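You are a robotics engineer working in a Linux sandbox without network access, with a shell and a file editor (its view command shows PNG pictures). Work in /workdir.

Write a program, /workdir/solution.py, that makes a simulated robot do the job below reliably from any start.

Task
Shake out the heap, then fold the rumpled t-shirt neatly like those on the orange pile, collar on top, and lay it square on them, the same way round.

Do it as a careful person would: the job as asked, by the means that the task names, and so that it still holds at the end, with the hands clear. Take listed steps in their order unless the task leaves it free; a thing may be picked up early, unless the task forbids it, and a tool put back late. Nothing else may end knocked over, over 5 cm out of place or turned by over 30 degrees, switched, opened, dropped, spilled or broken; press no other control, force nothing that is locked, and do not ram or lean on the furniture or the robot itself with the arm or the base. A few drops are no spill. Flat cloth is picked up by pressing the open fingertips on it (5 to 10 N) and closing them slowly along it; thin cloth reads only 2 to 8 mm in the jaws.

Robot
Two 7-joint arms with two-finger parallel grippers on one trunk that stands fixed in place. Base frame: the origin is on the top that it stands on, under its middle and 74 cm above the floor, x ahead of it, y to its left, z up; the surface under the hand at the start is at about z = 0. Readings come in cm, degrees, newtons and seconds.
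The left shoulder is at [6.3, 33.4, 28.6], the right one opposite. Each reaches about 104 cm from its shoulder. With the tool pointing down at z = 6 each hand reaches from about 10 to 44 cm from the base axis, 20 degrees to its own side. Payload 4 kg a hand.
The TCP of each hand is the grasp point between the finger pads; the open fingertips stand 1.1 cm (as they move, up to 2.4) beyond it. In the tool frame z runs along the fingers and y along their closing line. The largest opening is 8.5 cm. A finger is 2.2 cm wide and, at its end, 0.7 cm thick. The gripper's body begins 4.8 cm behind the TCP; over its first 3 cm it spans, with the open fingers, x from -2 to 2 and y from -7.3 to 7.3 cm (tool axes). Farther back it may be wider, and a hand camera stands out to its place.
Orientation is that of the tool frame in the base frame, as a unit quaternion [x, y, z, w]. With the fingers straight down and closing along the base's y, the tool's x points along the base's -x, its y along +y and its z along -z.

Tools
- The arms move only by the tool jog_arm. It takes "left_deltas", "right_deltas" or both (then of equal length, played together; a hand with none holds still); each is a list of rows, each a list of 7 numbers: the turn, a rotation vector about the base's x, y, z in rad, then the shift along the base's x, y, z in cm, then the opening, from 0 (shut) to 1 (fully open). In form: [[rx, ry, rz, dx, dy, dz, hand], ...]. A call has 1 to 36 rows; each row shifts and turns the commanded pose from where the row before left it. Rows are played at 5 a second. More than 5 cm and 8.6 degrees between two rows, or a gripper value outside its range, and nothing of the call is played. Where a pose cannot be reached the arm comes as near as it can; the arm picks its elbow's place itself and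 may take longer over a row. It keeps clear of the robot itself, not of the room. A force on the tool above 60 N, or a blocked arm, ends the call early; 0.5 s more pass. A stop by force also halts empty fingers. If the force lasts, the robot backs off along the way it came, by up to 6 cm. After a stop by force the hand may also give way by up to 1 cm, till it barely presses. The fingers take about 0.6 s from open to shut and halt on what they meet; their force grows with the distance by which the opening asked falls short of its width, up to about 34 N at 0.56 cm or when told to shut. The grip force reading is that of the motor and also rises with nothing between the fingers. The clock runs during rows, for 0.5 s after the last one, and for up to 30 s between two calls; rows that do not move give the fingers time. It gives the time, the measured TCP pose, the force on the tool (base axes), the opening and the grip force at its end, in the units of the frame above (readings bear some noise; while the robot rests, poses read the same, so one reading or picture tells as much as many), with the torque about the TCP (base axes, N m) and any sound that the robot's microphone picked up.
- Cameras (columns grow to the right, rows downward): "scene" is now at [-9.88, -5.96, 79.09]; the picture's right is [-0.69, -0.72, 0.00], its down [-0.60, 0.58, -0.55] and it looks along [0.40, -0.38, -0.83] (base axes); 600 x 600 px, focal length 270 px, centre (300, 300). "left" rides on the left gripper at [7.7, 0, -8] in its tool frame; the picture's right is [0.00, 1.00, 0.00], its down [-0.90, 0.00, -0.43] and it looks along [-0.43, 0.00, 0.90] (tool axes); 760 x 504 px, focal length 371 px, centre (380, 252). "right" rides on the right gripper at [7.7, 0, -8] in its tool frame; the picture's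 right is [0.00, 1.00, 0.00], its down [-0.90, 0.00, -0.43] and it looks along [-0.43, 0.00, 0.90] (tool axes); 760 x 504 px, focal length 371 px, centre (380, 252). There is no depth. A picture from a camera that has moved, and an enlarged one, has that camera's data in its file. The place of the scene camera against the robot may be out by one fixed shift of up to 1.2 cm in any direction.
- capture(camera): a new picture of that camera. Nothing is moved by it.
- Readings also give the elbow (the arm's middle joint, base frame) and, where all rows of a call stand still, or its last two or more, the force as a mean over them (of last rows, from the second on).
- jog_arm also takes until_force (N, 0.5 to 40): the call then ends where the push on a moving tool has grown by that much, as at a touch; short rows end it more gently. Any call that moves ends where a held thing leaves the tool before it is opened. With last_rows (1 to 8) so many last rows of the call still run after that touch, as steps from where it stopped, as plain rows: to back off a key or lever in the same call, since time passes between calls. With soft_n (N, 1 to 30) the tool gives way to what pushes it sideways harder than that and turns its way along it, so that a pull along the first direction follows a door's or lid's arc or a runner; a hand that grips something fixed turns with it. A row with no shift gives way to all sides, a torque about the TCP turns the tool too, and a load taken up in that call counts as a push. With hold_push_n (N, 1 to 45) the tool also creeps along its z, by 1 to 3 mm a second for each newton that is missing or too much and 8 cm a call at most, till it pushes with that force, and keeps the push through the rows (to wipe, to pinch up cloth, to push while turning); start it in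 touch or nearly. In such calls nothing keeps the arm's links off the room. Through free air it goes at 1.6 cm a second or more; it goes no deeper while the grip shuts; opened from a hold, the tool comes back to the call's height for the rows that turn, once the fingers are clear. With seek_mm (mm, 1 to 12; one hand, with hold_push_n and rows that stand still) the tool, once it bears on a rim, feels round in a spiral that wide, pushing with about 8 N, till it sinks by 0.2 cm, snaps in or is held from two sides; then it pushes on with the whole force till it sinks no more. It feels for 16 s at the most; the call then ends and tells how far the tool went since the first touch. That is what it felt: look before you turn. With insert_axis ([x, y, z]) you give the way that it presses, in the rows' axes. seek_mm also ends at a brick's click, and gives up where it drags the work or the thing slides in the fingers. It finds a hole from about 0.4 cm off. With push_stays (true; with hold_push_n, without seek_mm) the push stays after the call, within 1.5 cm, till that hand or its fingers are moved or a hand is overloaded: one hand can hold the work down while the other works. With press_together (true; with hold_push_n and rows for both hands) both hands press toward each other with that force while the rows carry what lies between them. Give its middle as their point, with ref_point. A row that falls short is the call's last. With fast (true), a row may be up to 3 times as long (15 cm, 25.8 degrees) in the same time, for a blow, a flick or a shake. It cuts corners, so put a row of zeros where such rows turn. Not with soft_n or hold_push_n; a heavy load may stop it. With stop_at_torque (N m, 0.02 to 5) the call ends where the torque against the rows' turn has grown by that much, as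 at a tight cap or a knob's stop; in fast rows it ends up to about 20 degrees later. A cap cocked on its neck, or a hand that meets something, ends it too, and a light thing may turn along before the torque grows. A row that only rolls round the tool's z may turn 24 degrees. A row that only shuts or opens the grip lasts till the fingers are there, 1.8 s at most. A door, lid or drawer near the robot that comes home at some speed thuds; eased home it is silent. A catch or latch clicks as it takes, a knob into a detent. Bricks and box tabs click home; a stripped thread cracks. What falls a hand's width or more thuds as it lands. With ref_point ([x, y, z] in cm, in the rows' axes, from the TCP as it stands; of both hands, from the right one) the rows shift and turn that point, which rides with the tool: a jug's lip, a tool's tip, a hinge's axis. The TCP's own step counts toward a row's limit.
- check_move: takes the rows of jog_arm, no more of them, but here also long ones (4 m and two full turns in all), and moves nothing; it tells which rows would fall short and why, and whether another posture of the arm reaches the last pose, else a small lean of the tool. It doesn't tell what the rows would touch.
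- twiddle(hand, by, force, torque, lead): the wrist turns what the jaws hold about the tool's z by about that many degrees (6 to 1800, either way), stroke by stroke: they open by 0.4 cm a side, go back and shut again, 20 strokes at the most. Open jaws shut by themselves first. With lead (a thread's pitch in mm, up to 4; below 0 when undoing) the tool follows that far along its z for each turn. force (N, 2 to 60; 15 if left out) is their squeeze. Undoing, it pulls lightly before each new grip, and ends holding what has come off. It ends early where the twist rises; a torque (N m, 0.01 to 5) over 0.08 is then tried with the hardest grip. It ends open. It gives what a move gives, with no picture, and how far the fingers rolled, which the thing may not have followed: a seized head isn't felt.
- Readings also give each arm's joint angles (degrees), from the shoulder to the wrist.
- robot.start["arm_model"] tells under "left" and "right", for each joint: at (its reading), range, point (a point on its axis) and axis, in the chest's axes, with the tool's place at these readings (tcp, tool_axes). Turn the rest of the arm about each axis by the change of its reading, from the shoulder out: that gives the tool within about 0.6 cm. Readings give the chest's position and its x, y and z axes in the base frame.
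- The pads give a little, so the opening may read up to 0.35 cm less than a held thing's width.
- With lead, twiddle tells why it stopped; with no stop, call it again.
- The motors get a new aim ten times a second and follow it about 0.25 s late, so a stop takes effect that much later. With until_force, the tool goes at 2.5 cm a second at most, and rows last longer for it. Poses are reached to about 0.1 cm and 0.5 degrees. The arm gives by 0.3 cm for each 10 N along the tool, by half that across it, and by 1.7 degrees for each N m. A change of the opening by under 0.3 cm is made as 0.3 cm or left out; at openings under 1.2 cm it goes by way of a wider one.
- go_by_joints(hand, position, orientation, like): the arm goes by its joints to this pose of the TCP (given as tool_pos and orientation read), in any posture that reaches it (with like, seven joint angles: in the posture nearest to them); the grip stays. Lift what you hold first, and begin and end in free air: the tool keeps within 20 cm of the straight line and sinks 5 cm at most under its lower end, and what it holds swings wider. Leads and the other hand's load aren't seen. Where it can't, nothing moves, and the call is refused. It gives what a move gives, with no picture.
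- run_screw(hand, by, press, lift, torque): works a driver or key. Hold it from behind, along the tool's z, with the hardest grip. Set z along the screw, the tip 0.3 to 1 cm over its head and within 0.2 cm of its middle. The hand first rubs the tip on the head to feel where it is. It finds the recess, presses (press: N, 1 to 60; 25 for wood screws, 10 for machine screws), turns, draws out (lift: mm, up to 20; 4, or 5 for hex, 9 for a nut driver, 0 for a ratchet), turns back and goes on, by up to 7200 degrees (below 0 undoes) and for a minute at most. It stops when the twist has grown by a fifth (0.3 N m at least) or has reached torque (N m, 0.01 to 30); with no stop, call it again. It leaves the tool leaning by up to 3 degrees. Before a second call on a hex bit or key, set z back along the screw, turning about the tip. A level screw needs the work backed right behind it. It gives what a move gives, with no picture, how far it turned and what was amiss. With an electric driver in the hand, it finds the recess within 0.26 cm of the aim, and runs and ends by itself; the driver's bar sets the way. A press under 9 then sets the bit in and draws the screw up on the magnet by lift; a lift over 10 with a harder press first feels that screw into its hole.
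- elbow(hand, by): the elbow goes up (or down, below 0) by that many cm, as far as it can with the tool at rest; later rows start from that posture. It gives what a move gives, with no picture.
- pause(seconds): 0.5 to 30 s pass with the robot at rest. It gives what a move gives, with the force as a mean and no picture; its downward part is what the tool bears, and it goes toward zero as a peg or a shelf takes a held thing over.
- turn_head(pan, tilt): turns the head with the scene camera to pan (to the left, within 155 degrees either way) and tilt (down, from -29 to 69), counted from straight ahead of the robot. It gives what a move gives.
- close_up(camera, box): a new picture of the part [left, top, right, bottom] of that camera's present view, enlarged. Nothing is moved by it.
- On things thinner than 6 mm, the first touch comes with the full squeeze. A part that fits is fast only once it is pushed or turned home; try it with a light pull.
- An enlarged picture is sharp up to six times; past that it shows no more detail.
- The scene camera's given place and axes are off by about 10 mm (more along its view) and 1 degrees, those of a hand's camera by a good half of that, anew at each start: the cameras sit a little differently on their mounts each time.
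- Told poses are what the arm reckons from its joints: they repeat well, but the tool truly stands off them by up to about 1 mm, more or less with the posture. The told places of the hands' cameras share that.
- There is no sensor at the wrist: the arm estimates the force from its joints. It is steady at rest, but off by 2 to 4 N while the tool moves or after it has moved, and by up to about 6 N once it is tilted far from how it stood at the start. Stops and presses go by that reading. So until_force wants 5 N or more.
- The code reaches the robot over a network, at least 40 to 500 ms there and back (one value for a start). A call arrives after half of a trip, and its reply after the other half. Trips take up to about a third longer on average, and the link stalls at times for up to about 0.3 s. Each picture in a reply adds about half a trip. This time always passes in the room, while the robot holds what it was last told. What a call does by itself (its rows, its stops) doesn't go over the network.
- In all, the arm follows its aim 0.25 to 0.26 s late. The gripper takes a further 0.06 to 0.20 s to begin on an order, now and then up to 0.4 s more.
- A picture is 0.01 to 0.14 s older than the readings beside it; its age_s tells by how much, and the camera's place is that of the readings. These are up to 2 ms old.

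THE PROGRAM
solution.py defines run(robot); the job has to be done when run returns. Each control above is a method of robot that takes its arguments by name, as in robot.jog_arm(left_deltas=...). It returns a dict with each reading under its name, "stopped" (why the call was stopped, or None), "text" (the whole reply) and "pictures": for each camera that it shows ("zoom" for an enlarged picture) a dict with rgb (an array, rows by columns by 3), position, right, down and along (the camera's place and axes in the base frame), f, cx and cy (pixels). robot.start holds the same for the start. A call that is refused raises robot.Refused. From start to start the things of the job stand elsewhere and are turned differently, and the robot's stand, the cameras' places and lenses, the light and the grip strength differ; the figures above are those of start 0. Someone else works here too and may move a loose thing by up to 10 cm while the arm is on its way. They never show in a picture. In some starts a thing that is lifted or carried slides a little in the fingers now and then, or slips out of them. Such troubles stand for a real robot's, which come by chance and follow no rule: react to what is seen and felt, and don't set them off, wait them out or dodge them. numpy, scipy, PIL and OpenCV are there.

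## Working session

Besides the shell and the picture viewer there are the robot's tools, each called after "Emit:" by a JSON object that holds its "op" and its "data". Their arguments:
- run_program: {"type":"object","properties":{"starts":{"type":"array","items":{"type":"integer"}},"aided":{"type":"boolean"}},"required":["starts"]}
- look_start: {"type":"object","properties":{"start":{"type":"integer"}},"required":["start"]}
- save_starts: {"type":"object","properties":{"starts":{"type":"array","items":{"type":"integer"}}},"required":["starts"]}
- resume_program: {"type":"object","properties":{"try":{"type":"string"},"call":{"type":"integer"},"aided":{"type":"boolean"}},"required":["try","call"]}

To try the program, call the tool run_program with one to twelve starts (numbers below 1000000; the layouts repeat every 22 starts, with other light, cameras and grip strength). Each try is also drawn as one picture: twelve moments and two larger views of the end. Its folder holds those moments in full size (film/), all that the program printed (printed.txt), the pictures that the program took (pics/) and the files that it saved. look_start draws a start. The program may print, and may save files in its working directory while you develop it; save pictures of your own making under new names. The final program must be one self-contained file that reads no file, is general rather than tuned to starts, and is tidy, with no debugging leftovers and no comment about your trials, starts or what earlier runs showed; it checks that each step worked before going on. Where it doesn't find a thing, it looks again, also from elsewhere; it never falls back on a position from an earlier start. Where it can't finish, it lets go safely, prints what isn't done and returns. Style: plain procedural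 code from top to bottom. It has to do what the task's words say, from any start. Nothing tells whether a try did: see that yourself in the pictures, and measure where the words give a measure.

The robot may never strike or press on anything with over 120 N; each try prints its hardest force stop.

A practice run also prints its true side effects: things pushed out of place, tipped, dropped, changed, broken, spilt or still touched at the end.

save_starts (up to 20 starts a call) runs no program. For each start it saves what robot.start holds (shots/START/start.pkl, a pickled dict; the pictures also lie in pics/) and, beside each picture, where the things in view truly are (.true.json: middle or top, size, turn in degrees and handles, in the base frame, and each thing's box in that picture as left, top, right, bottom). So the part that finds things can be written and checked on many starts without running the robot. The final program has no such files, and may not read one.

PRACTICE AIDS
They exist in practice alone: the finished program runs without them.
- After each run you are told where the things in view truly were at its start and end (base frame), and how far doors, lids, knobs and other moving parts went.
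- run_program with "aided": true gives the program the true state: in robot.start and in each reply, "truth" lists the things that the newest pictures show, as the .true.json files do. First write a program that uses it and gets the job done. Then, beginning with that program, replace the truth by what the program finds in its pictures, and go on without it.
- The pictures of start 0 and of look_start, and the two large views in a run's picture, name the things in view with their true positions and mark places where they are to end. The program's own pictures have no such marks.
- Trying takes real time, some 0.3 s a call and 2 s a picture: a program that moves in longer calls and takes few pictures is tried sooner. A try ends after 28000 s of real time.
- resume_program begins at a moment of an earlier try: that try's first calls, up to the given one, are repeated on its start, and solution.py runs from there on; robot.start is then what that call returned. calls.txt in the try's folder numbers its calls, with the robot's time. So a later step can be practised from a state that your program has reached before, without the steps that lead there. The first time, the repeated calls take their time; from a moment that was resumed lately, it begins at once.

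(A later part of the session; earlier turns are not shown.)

```bash
cd /workdir; cat src/00*.py src/10*.py src/20*.py src/30*.py 2>/dev/null
```

```text
import cv2
import numpy as np
from functools import cache as remembered
from itertools import islice
from scipy.ndimage import distance_transform_edt, map_coordinates
from scipy.optimize import least_squares
from scipy.spatial.transform import Rotation
from scipy.stats import theilslopes
from types import SimpleNamespace

HANDS = ("left", "right")
OTHER = {"left": "right", "right": "left"}
SIGNS = {"left": 1, "right": -1}
UP = np.array([0.0, 0.0, 1.0])

# What the program knows so far: the robot, its last reading, the room, the pile and the cameras' mounts.
known = SimpleNamespace()


class Failed(Exception):
    """A step did not work."""


class Missed(Failed):
    """The fingers did not get hold of the cloth, which lies about as before."""


def unit(degrees):
    a = np.radians(degrees)
    return np.stack([np.cos(a), np.sin(a)], -1)


def angle(v):
    v = np.asarray(v)
    return np.degrees(np.arctan2(v[..., 1], v[..., 0]))


def wrap(degrees):
    return (degrees + 180) % 360 - 180


def length(v):
    return np.linalg.norm(v, axis=-1)


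def normed(v):
    return v / np.maximum(length(v), 1e-9)[..., None]


def at(xy, z):
    """Points of the table's plan, raised to the height z."""
    xy = np.asarray(xy, float)[..., :2]
    return np.concatenate([xy, np.broadcast_to(z, xy.shape[:-1])[..., None]], -1)


def placed(points, frames):
    """Points given in a frame's own axes, in the base frame; a frame is [x, y, heading of its x axis]."""
    points, frames = np.asarray(points, float), np.asarray(frames, float)[..., None, :]
    xy = frames[..., :2] + points[:, :1] * unit(frames[..., 2]) + points[:, 1:2] * unit(frames[..., 2] + 90)
    return xy if points.shape[1] == 2 else at(xy, points[:, 2])


def within(xy, frame):
    """Points of the base frame in the axes of the frame."""
    return (np.asarray(xy)[..., :2] - frame[:2]) @ unit(frame[2] + np.array([0, 90])).T


# ---------------------------------------------------------------- cameras and the room

TABLE_WIDTH = 70.0


def corrected(pic, mount):
    """The picture with its camera shifted (cm) and turned (degrees) along the camera's own axes."""
    told = np.array([pic["right"], pic["down"], pic["along"]], float)
    right, down, along = Rotation.from_rotvec(np.radians(mount[3:])).as_matrix() @ told
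    return dict(pic, position=pic["position"] + mount[:3] @ told, right=right, down=down, along=along)


def project(pic, points):
    d = np.asarray(points, float) - pic["position"]
    depth = np.maximum(d @ pic["along"], 1e-3)
    return np.stack([pic["cx"] - 0.5 + pic["f"] * (d @ pic["right"]) / depth,
                     pic["cy"] - 0.5 + pic["f"] * (d @ pic["down"]) / depth], -1)


def ray(pic, pixels):
    pixels = np.asarray(pixels, float) + 0.5
    return (pic["along"] + (pixels[..., :1] - pic["cx"]) / pic["f"] * pic["right"]
            + (pixels[..., 1:] - pic["cy"]) / pic["f"] * pic["down"])


def sample(image, pixels, outside=0):
    pixels = np.clip(pixels, -1e4, 1e4).astype(np.float32)
    return cv2.remap(image, pixels[..., 0], pixels[..., 1], cv2.INTER_LINEAR, borderValue=outside)


def redness(rgb):
    """About 0 on grey things and 0.4 or more on orange cloth, whatever the light."""
    rgb = cv2.GaussianBlur(rgb.astype(np.float32), (0, 0), 0.8)
    return (rgb[..., 0] - rgb[..., 2]) / (rgb[..., 0] + rgb[..., 2] + 12)


def grey_brightness(pic):
    """Log brightness of the picture; NaN on and near cloth and the robot."""
    light = cv2.GaussianBlur(pic["rgb"].astype(np.float32).mean(2), (0, 0), 0.8)
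    hidden = (redness(pic["rgb"]) > 0.25) | pic["robot"]
    hidden = cv2.dilate(hidden.astype(np.uint8), np.ones((7, 7))) > 0
    return np.where(hidden, np.nan, np.log(light + 5)).astype(np.float32)


def find_corner(pics):
    """The heading of the back wall and the distances of the back and end walls, roughly."""
    grid = np.stack(np.meshgrid(*[np.arange(-110, 110, 0.5)] * 2), -1)
    votes = []
    for pic in pics:
        plan = sample(grey_brightness(pic), project(pic, at(grid, 0)), np.nan)
        dy, dx = np.gradient(cv2.GaussianBlur(plan, (0, 0), 1.0), 0.5)
        edge = np.hypot(dx, dy) > 0.03
        votes.append(np.c_[grid[edge], angle(np.c_[dx[edge], dy[edge]]), np.minimum(np.hypot(dx, dy)[edge], 0.15)])
    votes = np.vstack(votes)
    distances = np.arange(15, 110, 0.5)

    def strongest_line(votes, heading):
        v = votes[abs(wrap(votes[:, 2] - heading)) < 6]
        weight = np.histogram(v[:, :2] @ unit(heading), distances, weights=v[:, 3])[0]
        weight = np.convolve(weight, [1, 2, 3, 3, 3, 2, 1], "same")
        return weight.max(), distances[weight.argmax()]

    corners = []
    for heading in range(360):
        weight, back = strongest_line(votes, heading)
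        on_table = abs(back - votes[:, :2] @ unit(heading) - TABLE_WIDTH / 2) < TABLE_WIDTH / 2 - 4
        end_weight, end = strongest_line(votes[on_table], heading + 90)
        corners.append((weight * end_weight, heading, back, end))
    return np.array(max(corners)[1:])


def wall_foot(room, wall, along, beyond=0.0):
    """Points where the table meets the back (0) or end (1) wall, so far from their corner."""
    normal, side = unit(room[0] + 90 * wall), unit(room[0] + 90 - 90 * wall)
    xy = (room[1 + wall] + np.asarray(beyond))[..., None] * normal + (room[2 - wall] - along)[..., None] * side
    return at(xy, 0)


def edge_pixels(pic, light, room, wall, reach):
    """Pixels within reach (cm) of a wall's foot at which the dark table gives way to the light wall."""
    along = np.arange(2.0, (130, 62)[wall], 1.0)
    beyond = np.arange(-reach - 1, reach + 1, 0.05)
    pixels = project(pic, wall_foot(room, wall, along[:, None], beyond[None]))
    rise = np.gradient(cv2.GaussianBlur(sample(light, pixels, np.nan), (0, 0), 2.5, sigmaY=0.01), 0.05, axis=1)
    rise = np.nan_to_num(rise, nan=-1)[:, 16:-16]
    best = rise.argmax(1)
    rows = np.flatnonzero((rise.max(1) > 0.2) & (best > 0) & (best < rise.shape[1] - 1))
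    return pixels[rows, best[rows] + 16]


def calibrate(shots, room):
    """Fit the walls and the three cameras' mounts so that all pictures agree on the walls' feet."""
    cameras = ("scene",) + HANDS
    spread = np.array([[0.9] * 3 + [0.7] * 3, [0.4] * 3 + [0.4] * 3, [0.4] * 3 + [0.4] * 3])
    lights = [grey_brightness(pic) for _, pic in shots]
    x = np.r_[room, np.zeros(18)]

    def views(x):
        return [corrected(pic, x[3:].reshape(3, 6)[cameras.index(name)]) for name, pic in shots]

    def misfit(x, edges):
        pics, out = views(x), [x[3:] / spread.ravel()]
        for shot, wall, pixels in edges:
            ends = wall_foot(x, wall, np.array([0.0, 50.0])) - pics[shot]["position"]
            off = normed(ray(pics[shot], pixels)) @ normed(np.cross(*ends)) / 0.004
            out.append(off / np.sqrt(1 + (off / 2) ** 2))
        return np.concatenate(out)

    for reach in (5, 2.5, 1.2):
        edges = [(i, wall, edge_pixels(pic, lights[i], x, wall, reach))
                 for i, pic in enumerate(views(x)) for wall in (0, 1)]
        x = least_squares(misfit, x, args=([e for e in edges if len(e[2]) > 6],), max_nfev=25).x
    return x[:3], dict(zip(cameras, x[3:].reshape(3, 6)))


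# ---------------------------------------------------------------- the arms' geometry
# A pose is [x, y, z, yaw, lean x, lean y, opening]: yaw is the heading of the hand's camera side, the lean is
# how far (degrees) and which way the fingers point off straight down, and the opening is in cm.

UPPER_ARM, FOREARM, HAND = 42.1, 31.4, 31.0
FULL_OPENING, PINCH_OPENING = 8.5, 3.5
# Balls (x, y, z, radius) in the tool's frame that cover the hand; the first four open with the fingers.
HAND_BALLS = np.array([[0, 0.3, 1.0, 1.2], [0, -0.3, 1.0, 1.2], [0, 1.5, -2.5, 1.7], [0, -1.5, -2.5, 1.7],
                       [0, 5.2, -7, 2.0], [0, -5.2, -7, 2.0], [0, 0, -9, 4.0], [8.3, 0, -9.2, 3.0],
                       [5, 2.7, -15.5, 2.6], [5, -2.7, -15.5, 2.6], [0, 0, -15, 4.5], [0, 0, -23, 5.2],
                       [0, 0, -HAND, 7.0]])
RADII = np.r_[HAND_BALLS[:, 3], 6.0, 6.0, 7.5, 6.5, 6.5, 6.5]
ELBOW_DRIFT = np.r_[np.zeros(len(HAND_BALLS)), 1.0, 2.0, 3.0, 1.0]  # more room for an elbow that is not known
LEANS = np.vstack([[0, 0]] + [tilt * unit(np.arange(0, 360, 360 / n)) for tilt, n in
                              ((10, 8), (20, 12), (30, 16), (42, 16), (55, 16), (70, 20), (85, 20))])


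def changed(pose, shift=(0, 0, 0), opening=None):
    """The pose, shifted and with another opening."""
    pose = np.array(pose, float)
    pose[..., :3] += shift
    if opening is not None:
        pose[..., 6] = opening
    return pose


def tool_turn(poses):
    poses = np.atleast_2d(poses)
    zero = np.zeros(len(poses))
    return (Rotation.from_rotvec(np.radians(np.c_[poses[:, 5], -poses[:, 4], zero]))
            * Rotation.from_rotvec(np.radians(np.c_[zero, zero, poses[:, 3]])) * Rotation.from_quat([1, 0, 0, 0]))


def poses_of(places, turns, opening):
    """Poses for the TCP's places and the tool's turns."""
    fingers = turns.apply(UP).reshape(-1, 3)
    lean = normed(fingers[:, :2]) * np.degrees(np.arccos(np.clip(-fingers[:, 2:], -1, 1)))
    upright = Rotation.from_rotvec(np.radians(np.c_[-lean[:, 1], lean[:, 0], 0 * lean[:, 0]])) * turns
    return np.c_[np.reshape(places, (-1, 3)), angle(upright.apply([1, 0, 0])), lean, np.full(len(lean), opening)]


def chain(hand, joints):
    """For rows of joint angles: a point on each joint's axis, the axes, and the tool's place and turn."""
    model, joints = known.model[hand], np.atleast_2d(joints)
    turn, shift, points, axes = np.eye(3)[None], known.chest[None], [], []
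    for point, axis, change in zip(model["point"], model["axis"], np.radians(joints - model["at"]).T):
        step = Rotation.from_rotvec(change[:, None] * normed(axis)).as_matrix()
        place = turn @ point + shift
        turn = turn @ step
        shift = place - turn @ point
        points.append(turn @ point + shift)
        axes.append(turn @ axis)
    return np.stack(points, 1), np.stack(axes, 1), turn @ model["tcp"] + shift, turn @ model["tool_axes"].T


def joint_room(hand, joints):
    low, high = known.model[hand]["range"].T
    return np.minimum(joints - low, high - joints)


def stepped(hand, joints, pose, free=1.0):
    """The joint angles after the smallest move of the free joints toward the pose, which is how the arm moves."""
    points, axes, tcp, turn = chain(hand, joints)
    slopes = np.concatenate([np.cross(axes, tcp[:, None] - points), 30 * axes], 2).transpose(0, 2, 1)
    error = np.c_[pose[:3] - tcp, 30 * (tool_turn(pose) * Rotation.from_matrix(turn).inv()).as_rotvec()]
    for _ in range(3):
        step = np.degrees(np.linalg.pinv(slopes * free, 1e-3) @ error[..., None])[..., 0]
        after = joints + step / np.maximum(abs(step).max(1, keepdims=True) / 25, 1)
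        if joint_room(hand, after).min() > -1e-6:
            break
        free = free * (joint_room(hand, after) > 0)[:, None]
    return np.clip(after, *known.model[hand]["range"].T)


def postures(hand, pose):
    """Joint angles that reach the pose with the elbow straight up, and swung a little to either side."""
    heading = angle(arm_shape(hand, pose)[0][0, len(HAND_BALLS) - 1] - known.shoulder[hand])
    ways = np.sign(known.model[hand]["axis"][:, 2])
    joints = np.array([[heading * ways[0], 25, twist, 85, 0, 75, (pose[3] - heading) * ways[6]]
                       for twist in (0, -20, 20, -40, 40)])
    for _ in range(14):
        joints = stepped(hand, joints, pose, np.arange(7) != 2)
    return joints[length(chain(hand, joints)[2] - pose[:3]) < 0.5]


def arm_shape(hand, poses, joints=None):
    """The balls that cover the arm at each pose, and the room (about cm) that its joints have left.

    Without joint angles, the elbow is taken to point straight up.
    """
    poses = np.atleast_2d(poses)
    axes, shoulder = tool_turn(poses).as_matrix(), known.shoulder[hand]
    local = np.tile(HAND_BALLS[:, :3], (len(poses), 1, 1))
    local[:, :4, 1] += np.sign(HAND_BALLS[:4, 1]) * poses[:, 6:] / 2
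    balls = poses[:, None, :3] + local @ axes.transpose(0, 2, 1)
    wrist = balls[:, -1]
    if joints is None:
        span, out = length(wrist - shoulder), normed(wrist - shoulder)
        cos = np.clip((UPPER_ARM ** 2 + span ** 2 - FOREARM ** 2) / (2 * UPPER_ARM * span), -1, 1)[:, None]
        elbow = shoulder + UPPER_ARM * (cos * out + np.sqrt(1 - cos ** 2) * normed(UP - out[:, 2:] * out))
        forearm, heading = normed(wrist - elbow), angle(out)
        bend = np.degrees(np.arccos(np.clip((forearm * axes[:, :, 2]).sum(1), -1, 1)))
        hinge, level = np.cross(forearm, axes[:, :, 2]), at(unit(heading + 90), 0)
        hinge = hinge * np.sign((hinge * level).sum(1, keepdims=True) + 0.1) + 0.05 * level
        roll = angle(np.c_[-(hinge * axes[:, :, 1]).sum(1), (hinge * axes[:, :, 0]).sum(1)])
        roll = poses[:, 3] - heading + wrap(roll - poses[:, 3] + heading)
        forward = ((elbow - shoulder)[:, :2] * unit(heading)).sum(1)
        room = np.minimum.reduce([72.5 - span, span - 25, (114 - bend) / 3, 0.7 + bend / 9, (166 - abs(roll)) / 5,
                                  length(wrist[:, :2] - shoulder[:2]) - 12, (135 - abs(heading)) / 5,
                                  (forward + 22) / 6])
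    else:
        points, _, tcp, turn = chain(hand, joints)
        short = length(tcp - poses[:, :3]) + 10 * length((turn - axes).reshape(-1, 9))
        elbow, room = points[:, 3], np.atleast_2d(joint_room(hand, joints)).min(1) / 4 + 1.2
        room = room - 2 * np.maximum(short - 0.5, 0) * (room < 2.5)
    links = [wrist + (elbow - wrist) * k for k in (1 / 3, 2 / 3, 1)]
    links += [elbow + (shoulder - elbow) * k for k in (1 / 3, 2 / 3, 1)]
    return np.concatenate([balls, np.stack(links, 1)], 1), room


def present_shape(hand):
    return arm_shape(hand, known.pose[hand], np.array(known.reading[hand + "_joint angles"]))[0]


def wall_distances(xy):
    """How far points are from the back wall and from the end wall."""
    xy = np.asarray(xy)[..., :2]
    return known.room[1] - xy @ unit(known.room[0]), known.room[2] - xy @ unit(known.room[0] + 90)


def gaps(balls, radii, others, other_radii):
    d = balls[..., :, None, :] - others[..., None, :, :]
    return (np.sqrt(np.einsum("...i,...i", d, d)) - radii[:, None] - other_radii).min((-1, -2))


def pile_distance(xy):
    beyond = abs(within(xy, known.pile)) - known.pile_size / 2
    return length(np.maximum(beyond, 0)) + np.minimum(beyond.max(-1), 0)


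def room_clearance(balls, drift=0.0):
    """The least room (cm) between an arm's balls and the walls, the table and the pile."""
    moving, radii, n = balls[:, :-2], RADII[:-2], len(HAND_BALLS)
    rooms = [np.minimum(*wall_distances(moving)) - radii - drift, (moving[..., 2] - radii)[:, 4:] - 1]
    if known.pile is not None:
        rooms.append(np.maximum(pile_distance(moving[:, 2:n]), moving[:, 2:n, 2] - known.pile_top) - radii[2:n] + 1.5)
    return np.hstack(rooms).min(1)


def clearance(hand, poses, other_balls=None, joints=None):
    """The least room (about cm) that each pose leaves: to joint limits, the room, the trunk and both arms."""
    balls, play_left = arm_shape(hand, poses, joints)
    moving, radii, n = balls[:, :-2], RADII[:-2], len(HAND_BALLS)
    trunk = np.hypot(np.maximum(abs(moving[..., 0] + 2) - 4, 0), moving[..., 1]) - 5 - radii
    rooms = [play_left, room_clearance(balls, ELBOW_DRIFT if joints is None else 0), trunk.min(1),
             gaps(balls[:, :n], RADII[:n], balls[:, -2:], RADII[-2:])]
    for shoulder in known.shoulder.values():
        above = np.maximum(moving[:, :n, 2] - shoulder[2], 0)
        rooms.append((np.hypot(length(moving[:, :n, :2] - shoulder[:2]), above) - 5 - radii[:n]).min(1))
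    if other_balls is not None:
        rooms.append(gaps(balls[:, 4:-1], RADII[4:-1], other_balls[..., 4:, :], RADII[4:]) - 1)
    return np.minimum.reduce(rooms)


def between(poses, count):
    """The path through the poses with so many steps to each leg."""
    poses = np.asarray(poses, float)
    part = np.arange(1, count + 1)[:, None] / count
    steps = poses[..., :-1, None, :] + part * np.diff(poses, axis=-2)[..., None, :]
    return steps.reshape(*poses.shape[:-2], -1, poses.shape[-1])


def other_shape(hand, paths):
    """The balls of the other arm: along its path if it has one, else where it is."""
    return arm_shape(OTHER[hand], paths[OTHER[hand]])[0] if OTHER[hand] in paths else present_shape(OTHER[hand])


def path_clearance(paths):
    """The least room along the hands' paths (of equal length); a hand without one stays where it is."""
    dense = {h: between(paths[h], 4) for h in paths}
    return min(clearance(h, dense[h], other_shape(h, dense)).min() for h in paths)


def strain(room):
    return np.maximum(3.5 - room, 0) ** 2 + 40 * np.maximum(1 - room, 0)


def opened(poses, outward, opening=PINCH_OPENING):
    """The poses with the fingers open, the inner one where the shut fingertips were."""
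    poses = np.atleast_2d(poses)
    _, across, along = tool_turn(poses).as_matrix().transpose(2, 0, 1)
    sweep = across * np.sign(across[:, :2] @ unit(outward))[:, None] * opening / 2
    return changed(poses, sweep + along * (finger_length(0) - finger_length(opening)), opening)


def best_leans(hand, points, yaws, outward, others):
    """For the best of the yaws: (cost, poses) with the shut fingertips at the points, leaning only as needed.

    With an outward heading the path starts with a pinch, which needs both fingertips level.
    """
    best = (np.inf, None)
    for yaw, extra in sorted(yaws, key=lambda option: option[1]):
        if extra > best[0]:
            break
        first = known.pose[hand][None, 4:6] if outward is None else np.arange(-40, 41, 10)[:, None] * unit(yaw[0])
        total, before, came, stages = np.zeros(len(first)), first, [], []
        for i, point in enumerate(points):
            leans = np.vstack([first, LEANS[length(LEANS) < 45 + 1.5 * point[2]]]) if i else first
            poses = np.c_[np.tile([*point, yaw[i]], (len(leans), 1)), leans, np.zeros(len(leans))]
            poses[:, :3] = hand_point(poses)
            room = clearance(hand, poses if i or outward is None else opened(poses, outward),
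                             None if others is None else others[i % len(others)])
            change = length(leans[:, None] - before[None])
            ways = total + 0.12 * change + 0.002 * change ** 2
            came.append(ways.argmin(1))
            total, before = ways.min(1) + strain(room) + (0.02 if i else 0.08) * length(leans), leans
            stages.append(poses)
            if total.min() + extra > best[0]:
                break
        else:
            picks = [int(total.argmin())]
            for step in came[:0:-1]:
                picks.insert(0, step[picks[0]])
            best = total.min() + extra, np.array([stage[k] for stage, k in zip(stages, picks)])
    return best


def finger_length(opening):
    """How far the fingertips stand beyond the TCP."""
    return np.minimum(np.sqrt(5.71 ** 2 - (np.asarray(opening) / 2 - 0.49) ** 2) - 3.2, 2.45)


def hand_point(tip_poses):
    """Where the TCP is when the fingertips are at the pose's point; leaning tips stand on their lower edge."""
    tip_poses = np.atleast_2d(tip_poses)
    axes = tool_turn(tip_poses).as_matrix()
    return (tip_poses[:, :3] - finger_length(tip_poses[:, 6:]) * axes[:, :, 2]
            + 0.9 * abs(axes[:, 2, :1]) * UP)


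def yaw_choices(hand, point, closing, slack):
    """(yaw, cost) for each way to have the fingers close within slack degrees of a heading."""
    heading = angle(point[:2] - known.shoulder[hand][:2])
    yaws = []
    for off in np.arange(-slack, slack + 1, 15 if slack < 60 else 30):
        for side in (90, -90):
            yaw = heading + wrap(closing + off + side - heading)
            if abs(yaw - heading) < 165:
                yaws.append((yaw, 0.08 * abs(off) * (slack < 90) + 0.015 * abs(yaw - heading)))
    return yaws


def plan_strokes(points, outward=None, slack=15, turn=0.0):
    """(cost, poses) for one or both hands' fingertips to run through their points together.

    The hands turn by about turn (in all, or up to each point). With outward, the heading from the cloth to its
    edge, the first points are pinches; without, the hands go on from where they are.
    """
    paths, costs = {}, {}
    for hand in (list(points) * 2)[:2 * len(points) - 1]:
        other, part = OTHER[hand], np.linspace(0, 1, len(points[hand]))
        turns = turn * part if np.isscalar(turn) else np.asarray(turn)
        in_the_way = other in paths or (other not in points and not known.pose[other][6])
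        if outward is None:
            yaws = [(known.pose[hand][3] + turns + off * part, 0.06 * abs(off))
                    for off in range(-slack, slack + 1, 30 if slack > 15 else 15)]
        else:
            yaws = [(yaw + turns, cost) for yaw, cost in yaw_choices(hand, points[hand][0], outward, slack)]
        costs[hand], paths[hand] = best_leans(hand, np.asarray(points[hand], float), yaws, outward,
                                              other_shape(hand, paths) if in_the_way else None)
    return sum(costs.values()) + strain(path_clearance(paths) + 1), paths
```

```bash
cd /workdir; cat src/40*.py src/50*.py
```

```text
# ---------------------------------------------------------------- moving

def measured_pose(hand, near_yaw):
    pose = poses_of(known.reading[hand + "_tool_pos"], Rotation.from_quat(known.reading[hand + "_orientation"]),
                    min(known.reading[hand + "_width"], FULL_OPENING))[0]
    pose[3] = near_yaw + wrap(pose[3] - near_yaw)
    return pose


def joints_now(hand):
    return np.array(known.reading[hand + "_joint angles"])


def fingertips(hand):
    pose = known.pose[hand]
    return 2 * pose[:3] - hand_point(pose)[0]


def rows_through(paths, step=4.8, turn=8.0):
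    """The hands' paths, cut into equal numbers of poses a row apart."""
    counts = np.max([np.maximum(length(np.diff(path[:, :3], axis=0)) / step, length(np.diff(path[:, 3:6], axis=0)) / turn)
                     for path in paths.values()], 0)
    counts = np.maximum(np.ceil(counts - 1e-6), 1).astype(int)
    return {h: np.vstack([path[:1]] + [between(path[i:i + 2], n) for i, n in enumerate(counts)])
            for h, path in paths.items()}


def from_here(paths):
    return {h: np.vstack([known.pose[h], path]) for h, path in paths.items()}


def foreseen(hand, starts, poses):
    """The joint angles at each of the poses (first axis) for each start, as the elbow drifts on the way."""
    joints = [np.atleast_2d(starts)]
    for pose in between(poses, 2):
        joints.append(stepped(hand, joints[-1], pose))
    return np.array(joints[::2])


def foreseen_room(hand, starts, rows):
    """The room that the arm will have at each row, for each of its starting postures, and its joint angles."""
    other, joints = OTHER[hand], foreseen(hand, starts, rows[hand])
    beside = present_shape(other)
    if other in rows:
        beside = arm_shape(other, rows[other], foreseen(other, joints_now(other), rows[other])[:, 0])[0]
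    return np.array([clearance(hand, rows[hand], beside, joints[:, k]) for k in range(joints.shape[1])]), joints


def swing_room(hand, posture):
    """The room that the arm has while its joints go straight to the posture."""
    joints = between([joints_now(hand), posture], 12)
    places, turns = chain(hand, joints)[2:]
    poses = poses_of(places, Rotation.from_matrix(turns), known.pose[hand][6])
    strayed = length(places - known.pose[hand][:3]).max()
    return min(clearance(hand, poses, present_shape(OTHER[hand]), joints).min(), places[:, 2].min() - 5,
               (20 if known.pose[hand][6] else 6) - strayed)


@remembered
def other_postures(hand, *all_joints):
    """The postures into which the arm can swing from these joint angles, with its tool staying about where it is."""
    return [posture for posture in postures(hand, known.pose[hand]) if swing_room(hand, posture) > 1]


def plan_postures(paths):
    """(cost, postures) from which the arms keep clearest along the paths, and end with elbows up and wrists not turned over."""
    count = len(next(iter(paths.values())))
    rows = rows_through(from_here({**paths, **{h: [known.pose[h]] * count for h in HANDS if h not in paths}}))
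    total, chosen = 0, {}
    for hand in rows:
        starts = np.vstack([joints_now(hand), *other_postures(hand, *(tuple(joints_now(h)) for h in HANDS))])
        room, joints = foreseen_room(hand, starts, rows)
        cost = strain(room[:, 1:]).max(1) + 0.05 * np.maximum(abs(joints[[0, -1], :, 2]) - 45, 0).sum(0)
        cost += 25 * ((joints[-1, :, 5] < 0) & (abs(joints[-1, :, 4]) > 90))
        cost[1:] += 2.5 + 0.01 * abs(starts[1:, 2])
        total += cost.min()
        if cost.argmin():
            chosen[hand] = starts[cost.argmin()]
    return total, chosen


def ready_elbows(paths):
    """In free air: give each arm its best posture for the paths. True if they keep clear then."""
    for hand, posture in plan_postures(paths)[1].items():
        pose = known.pose[hand]
        log('   reset',hand,joints_now(hand),'->',posture)
        try:
            known.reading = known.robot.go_by_joints(hand=hand, position=pose[:3].tolist(), like=posture.tolist(),
                                                     orientation=tool_turn(pose).as_quat()[0].tolist())
        except known.robot.Refused as e:
            log('   refused',e)
            continue
        pose[:6] = measured_pose(hand, pose[3])[:6]
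    rows = rows_through(from_here(paths))
    return not any(len(tight_rows(foreseen_room(h, joints_now(h), rows)[0][0])) for h in paths)


def tight_rows(room):
    return np.flatnonzero(room < min(-0.3, room[0] - 0.4))


def safe_rows(rows):
    """How many rows can be played before an arm comes too near the room. Elbows are raised where that helps."""
    count = len(next(iter(rows.values()))) - 1
    for hand in rows:
        for last_try in (False, True):
            room, joints = foreseen_room(hand, joints_now(hand), rows)
            tight = tight_rows(room[0])
            if not len(tight) or abs(joints[tight[0], 0, 2]) < 30:
                break
            if tight[0] > 4:
                count = min(count, tight[0] - 3)
            if tight[0] > 4 or last_try or abs(joints[0, 0, 2]) < 25:
                break
            log('   raise',hand,tight)
            known.reading = known.robot.elbow(hand=hand, by=15)
        count = min([count, *(tight_rows(room_clearance(arm_shape(hand, rows[hand], joints[:, 0])[0])) - 1)])
    if count < 1:
        raise Failed("an arm would come too near something")
    return int(count)


def play(paths, step=4.8, **options):
    """Play the hands' lists of poses together, in rows of at most step cm. True if they were carried out."""
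    rows = rows_through(from_here(paths), step, 24.0 if options.get("fast") else 8.0)
    while len(next(iter(rows.values()))) > 1:
        count, deltas = safe_rows({h: poses[:37] for h, poses in rows.items()}), {}
        for hand, poses in rows.items():
            turns = tool_turn(poses[:count + 1])
            deltas[hand + "_deltas"] = np.c_[(turns[1:] * turns[:-1].inv()).as_rotvec(),
                                             np.diff(poses[:count + 1, :3], axis=0),
                                             np.clip(poses[1:count + 1, 6] / FULL_OPENING, 0, 1)].tolist()
            rows[hand], known.pose[hand] = poses[count:], poses[count].copy()
        known.reading = known.robot.jog_arm(**deltas, **options)
        for hand in paths:
            known.pose[hand][:6] = measured_pose(hand, known.pose[hand][3])[:6]
        if known.reading["stopped"] or "out of reach" in known.reading["text"]:
            return False
    return True


def duration(paths):
    """About how many rows the paths (poses along the last axis but one) take."""
    legs = np.diff(paths, axis=-2)
    return np.maximum(length(legs[..., :3]) / 4.8, length(legs[..., 3:6]) / 8).sum(-1)


def detours(hand, goal, count):
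    """The straight way to the goal and random ways round, each through two poses in between."""
    rng, start, shoulder = np.random.default_rng(count), known.pose[hand], known.shoulder[hand][:2]
    ways = np.tile(start + np.array([[0], [1 / 3], [2 / 3], [1]]) * (goal - start), (count, 1, 1))
    size = np.linspace(0, 1, count)[:, None, None]
    part = np.sort(rng.random((count, 2, 1)), 1)
    ways[1:, 1:3, 3:6] = (start + part * (goal - start))[1:, :, 3:6]
    ends = np.array([start[:2], goal[:2]]) - shoulder
    ways[1::2, 1:3, :2] = shoulder + np.linspace(*length(ends), 4)[1:3, None] * unit(np.linspace(*angle(ends), 4)[1:3])
    ways[:, 1:3, :3] += size * (rng.normal(0, 11, (count, 1, 3)) + rng.normal(0, 5, (count, 2, 3)))
    ways[:, 1:3, 4:6] += size * rng.normal(0, 14, (count, 1, 2))
    ways[:, 1:3, 2] = np.maximum(ways[:, 1:3, 2], min(start[2], goal[2]))
    return ways


def clear_ways(goals):
    """Clear ways for the hands to go to their goals together, the quickest first."""
    first, last = (path_clearance({h: [end[h]] * 2 for h in goals}) for end in (known.pose, goals))
    needed = np.interp(np.arange(21), [0, 7, 13, 20], np.minimum([first - 0.3, 1.5, 1.5, max(last - 0.3, -1)], 1.5))
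    for count in (1, 40, 250):
        ways = {h: detours(h, goals[h], count) for h in goals}
        dense = {h: between(ways[h], 7).reshape(-1, 7) for h in goals}
        room = np.min([clearance(h, dense[h], other_shape(h, dense)).reshape(count, -1) for h in goals], 0)
        for k in np.argsort(np.max([duration(w) for w in ways.values()], 0)):
            if (room[k] > needed).all() and (k or count == 1):
                yield {h: ways[h][k, 1 if k else 3:] for h in goals}


def cheapest(plans, good_enough):
    """The plan that costs least (its first item), trying no more once one is good enough."""
    best = (np.inf,)
    for plan in plans:
        best = min(best, plan, key=lambda option: option[0])
        if best[0] < good_enough:
            break
    return best


def went(goals):
    """Bring hands to their goal poses through free air: together if they can, else one after the other. True if so."""
    least = sum(strain(clearance(h, goals[h], other_shape(h, goals)))[0] for h in goals)
    plan = cheapest(((plan_postures(way)[0] + 0.3 * k, way) for k, way in enumerate(islice(clear_ways(goals), 12))), least + 12)
    if plan[0] < np.inf and ready_elbows(plan[1]):
        if not play(plan[1]):
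            raise Missed("a hand was held up on its way")
        return True
    for hand in HANDS if len(goals) == 2 else ():
        if path_clearance({hand: [goals[hand]] * 2}) > 0 and went({hand: goals[hand]}):
            return went({OTHER[hand]: goals[OTHER[hand]]})
    return False


def travel(*options):
    """Bring hands to the first of the sets of goals to which there is a clear way."""
    if not any(went(goals) for goals in options):
        raise Missed("no clear way for the hands")


def best_poses(poses, cost, count=4):
    """The few poses that cost least and differ from each other."""
    best, cost = [], cost.copy()
    for _ in range(count):
        best.append(poses[cost.argmin()])
        cost[duration(np.stack([0 * poses + best[-1], poses], 1)) < 4] = np.inf
    return best


def begin(robot):
    """Note the robot's shoulders and where its hands are."""
    known.robot, known.reading = robot, robot.start
    known.chest = np.array(robot.start["chest position"])
    known.model = model = {h: {k: np.array(v) for k, v in robot.start["arm_model"][h].items()} for h in HANDS}
    known.shoulder = {h: known.chest + [*model[h]["point"][0][:2], model[h]["point"][1][2]] for h in HANDS}
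    known.pose, known.pile = {}, None
    for hand in HANDS:
        heading = angle(robot.start[hand + "_tool_pos"] - known.shoulder[hand])
        known.pose[hand] = measured_pose(hand, heading + joints_now(hand)[6] * model[hand]["axis"][6][2])
    known.mount = {camera: np.zeros(6) for camera in ("scene",) + HANDS}


# ---------------------------------------------------------------- looking

PIXEL = 0.25  # cm, in plan views
CAMERA_PLACE = np.array([7.7, 0.0, -8.0])
CAMERA_SIGHT = np.array([-0.2, 0.0, 0.98])  # the middle of what the fingers leave free of a hand camera's view


def with_robot(pic, camera):
    """The picture with a mask of what the robot may hide in it."""
    balls = [between([[0, 0, 0, 6], [0, 0, 6, 6], [-1, 0, 26, 5.5], [-4, 0, 34, 3], [-11, 0, 56, 3]], 8)]
    for hand in HANDS:
        shape = np.c_[present_shape(hand)[0], RADII]
        own = len(HAND_BALLS) if hand == camera else 0
        links = np.vstack([shape[[-8, -7, -4, -1]], [*at(shape[-1], 3), 5.0]])
        balls += [shape[own:len(HAND_BALLS)], between(links[2:] if own else links, 8)]
    balls = np.vstack(balls)
    depth = (balls[:, :3] - pic["position"]) @ pic["along"]
    balls, depth = balls[depth > balls[:, 3] + 2], depth[depth > balls[:, 3] + 2]
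    rim = normed(np.cross(balls[:, None, :3] - pic["position"], at(unit(np.arange(0, 360, 20)), 0) @ [
        pic["right"], pic["down"], pic["along"]]))
    mask = np.zeros(pic["rgb"].shape[:2], np.uint8)
    for outline in project(pic, balls[:, None, :3] + (balls[:, None, 3:] + 0.4) * rim):
        cv2.fillConvexPoly(mask, np.clip(outline, -8000, 8000).astype(np.int32), 1)
    if camera != "scene":
        half = known.pose[camera][6] / 2
        to_camera = np.array([[0, 1, 0], [-0.903, 0, -0.43], [-0.43, 0, 0.903]]) * 1.0
        for side in (1, -1):
            finger = [[x, side * y, z] for x in (-1.6, 1.6) for y, z in
                      ((half - 0.5, 3), (half + 1.5, 3), (half + 3.5, -2), (8, -5), (0, -5), (half - 0.5, -3.5))]
            seen = (finger - CAMERA_PLACE) @ to_camera.T
            outline = [pic["cx"], pic["cy"]] + pic["f"] * seen[:, :2] / seen[:, 2:]
            cv2.fillConvexPoly(mask, cv2.convexHull(outline.astype(np.int32)), 1)
    return dict(pic, robot=(mask > 0) & (redness(pic["rgb"]) < 0.3))


def take_picture(camera, points=None):
    """A new picture; of the scene camera, the part that holds the points can be had enlarged."""
    if points is None:
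        pic = known.robot.capture(camera=camera)["pictures"][camera]
    else:
        pixels = project(known.scene, points)
        middle, size = (pixels.min(0) + pixels.max(0)) / 2, min(np.ptp(pixels, axis=0).max() / 2 + 4, 299)
        middle = np.clip(middle, size, 600 - size)
        box = [int(v) for v in (*(middle - size), *(middle + size))]
        pic = known.robot.close_up(camera=camera, box=box)["pictures"]["zoom"]
    return with_robot(corrected(pic, known.mount[camera]), camera)


def square(middle, size, step=PIXEL):
    steps = np.arange(-size / 2, size / 2, step)
    return np.stack(np.meshgrid(steps, steps), -1) + np.asarray(middle)[:2]


def view_of(pic, points):
    """What the picture shows at a grid of points: the colours, and what is seen and what is cloth."""
    pixels = project(pic, points)
    seen = sample((~pic["robot"]).astype(np.uint8), pixels) > 0
    return SimpleNamespace(rgb=sample(pic["rgb"], pixels), seen=seen, pic=pic, xy=points[..., :2], z=points[0, 0, 2],
                           cloth=seen & (sample(redness(pic["rgb"]), pixels) > 0.33))


def plan_view(pic, middle, size, z):
    """The picture as seen from straight above at the height z."""
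    return view_of(pic, at(square(middle, size), z))


def disc(radius):
    size = 2 * int(round(radius / PIXEL)) + 1
    return cv2.getStructuringElement(cv2.MORPH_ELLIPSE, (size, size))


def blobs(mask, least=15):
    """The mask's patches of at least so many square cm, holes filled, the largest first."""
    mask = cv2.morphologyEx(mask.astype(np.uint8), cv2.MORPH_CLOSE, disc(0.5))
    outlines = sorted(cv2.findContours(mask, cv2.RETR_EXTERNAL, cv2.CHAIN_APPROX_NONE)[0], key=cv2.contourArea)
    return [cv2.drawContours(np.zeros_like(mask), [o], 0, 1, -1) > 0
            for o in outlines[::-1] if cv2.contourArea(o) * PIXEL ** 2 >= least]


def viewing_poses(hand, target, distance, goals, not_yaws=(), slant=0.06):
    """Poses from which the hand's camera sees the target; slant is the cost of a degree off straight down."""
    heading = angle(target[:2] - known.shoulder[hand][:2])
    poses = np.array([[0, 0, 0, heading + roll, *lean, FULL_OPENING] for roll in range(-150, 151, 20)
                      for lean in LEANS[length(LEANS) < 60]])
    axes = tool_turn(poses).as_matrix()
    sight = axes @ CAMERA_SIGHT
    poses[:, :3] = target - distance * sight - axes @ CAMERA_PLACE
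    other = other_shape(hand, goals)
    cost = (strain(clearance(hand, poses, other) - 1) + slant * np.degrees(np.arccos(-sight[:, 2]))
            + 0.1 * duration(np.stack([0 * poses + known.pose[hand], poses], 1)))
    for yaw in not_yaws:
        cost += 0.2 * np.maximum(70 - abs(wrap(poses[:, 3] - yaw)), 0)
    return best_poses(poses, cost)


def aim_head(target):
    d = np.asarray(target) - known.scene["position"]
    known.reading = known.robot.turn_head(pan=float(angle(d)),
                                          tilt=float(min(angle([length(d[:2]), -d[2]]), 65)))
    known.scene = take_picture("scene")


def scene_picture(points):
    """An enlarged picture of the points from the scene camera, which turns to them if it has to."""
    if normed(points.mean(0) - known.scene["position"]) @ known.scene["along"] < 0.9:
        aim_head(points.mean(0))
    return take_picture("scene", points)


def survey():
    """Find the walls and set the cameras right against each other. Gives the pictures that were taken."""
    shots = [(camera, with_robot(pic, camera)) for camera, pic in known.robot.start["pictures"].items()]
    known.scene = dict(shots)["scene"]
    known.room = find_corner([pic for _, pic in shots])
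    yaws = {h: [known.pose[h][3]] for h in HANDS}
    for along in (20, 35):
        options = {}
        for hand in HANDS:
            side = wall_distances(known.shoulder[hand])[1] > wall_distances(known.shoulder[OTHER[hand]])[1]
            target = wall_foot(known.room, 0, along + 30.0 * side, -16.0)
            options[hand] = viewing_poses(hand, target, 45, {h: o[0] for h, o in options.items()}, yaws[hand], 0.02)
        travel(*(dict(zip(options, poses)) for poses in zip(*options.values())))
        yaws = {h: yaws[h] + [known.pose[h][3]] for h in HANDS}
        shots += [(hand, take_picture(hand)) for hand in HANDS]
        aim_head(at((wall_foot(known.room, 0, 0.0)[:2] * (0.7 if along == 20 else 0.25) + [10, 0]), 0))
        shots.append(("scene", known.scene))
    known.room, known.mount = calibrate(shots, known.room)
    known.scene = corrected(known.scene, known.mount["scene"])
    return [(camera, corrected(pic, known.mount[camera])) for camera, pic in shots]
```

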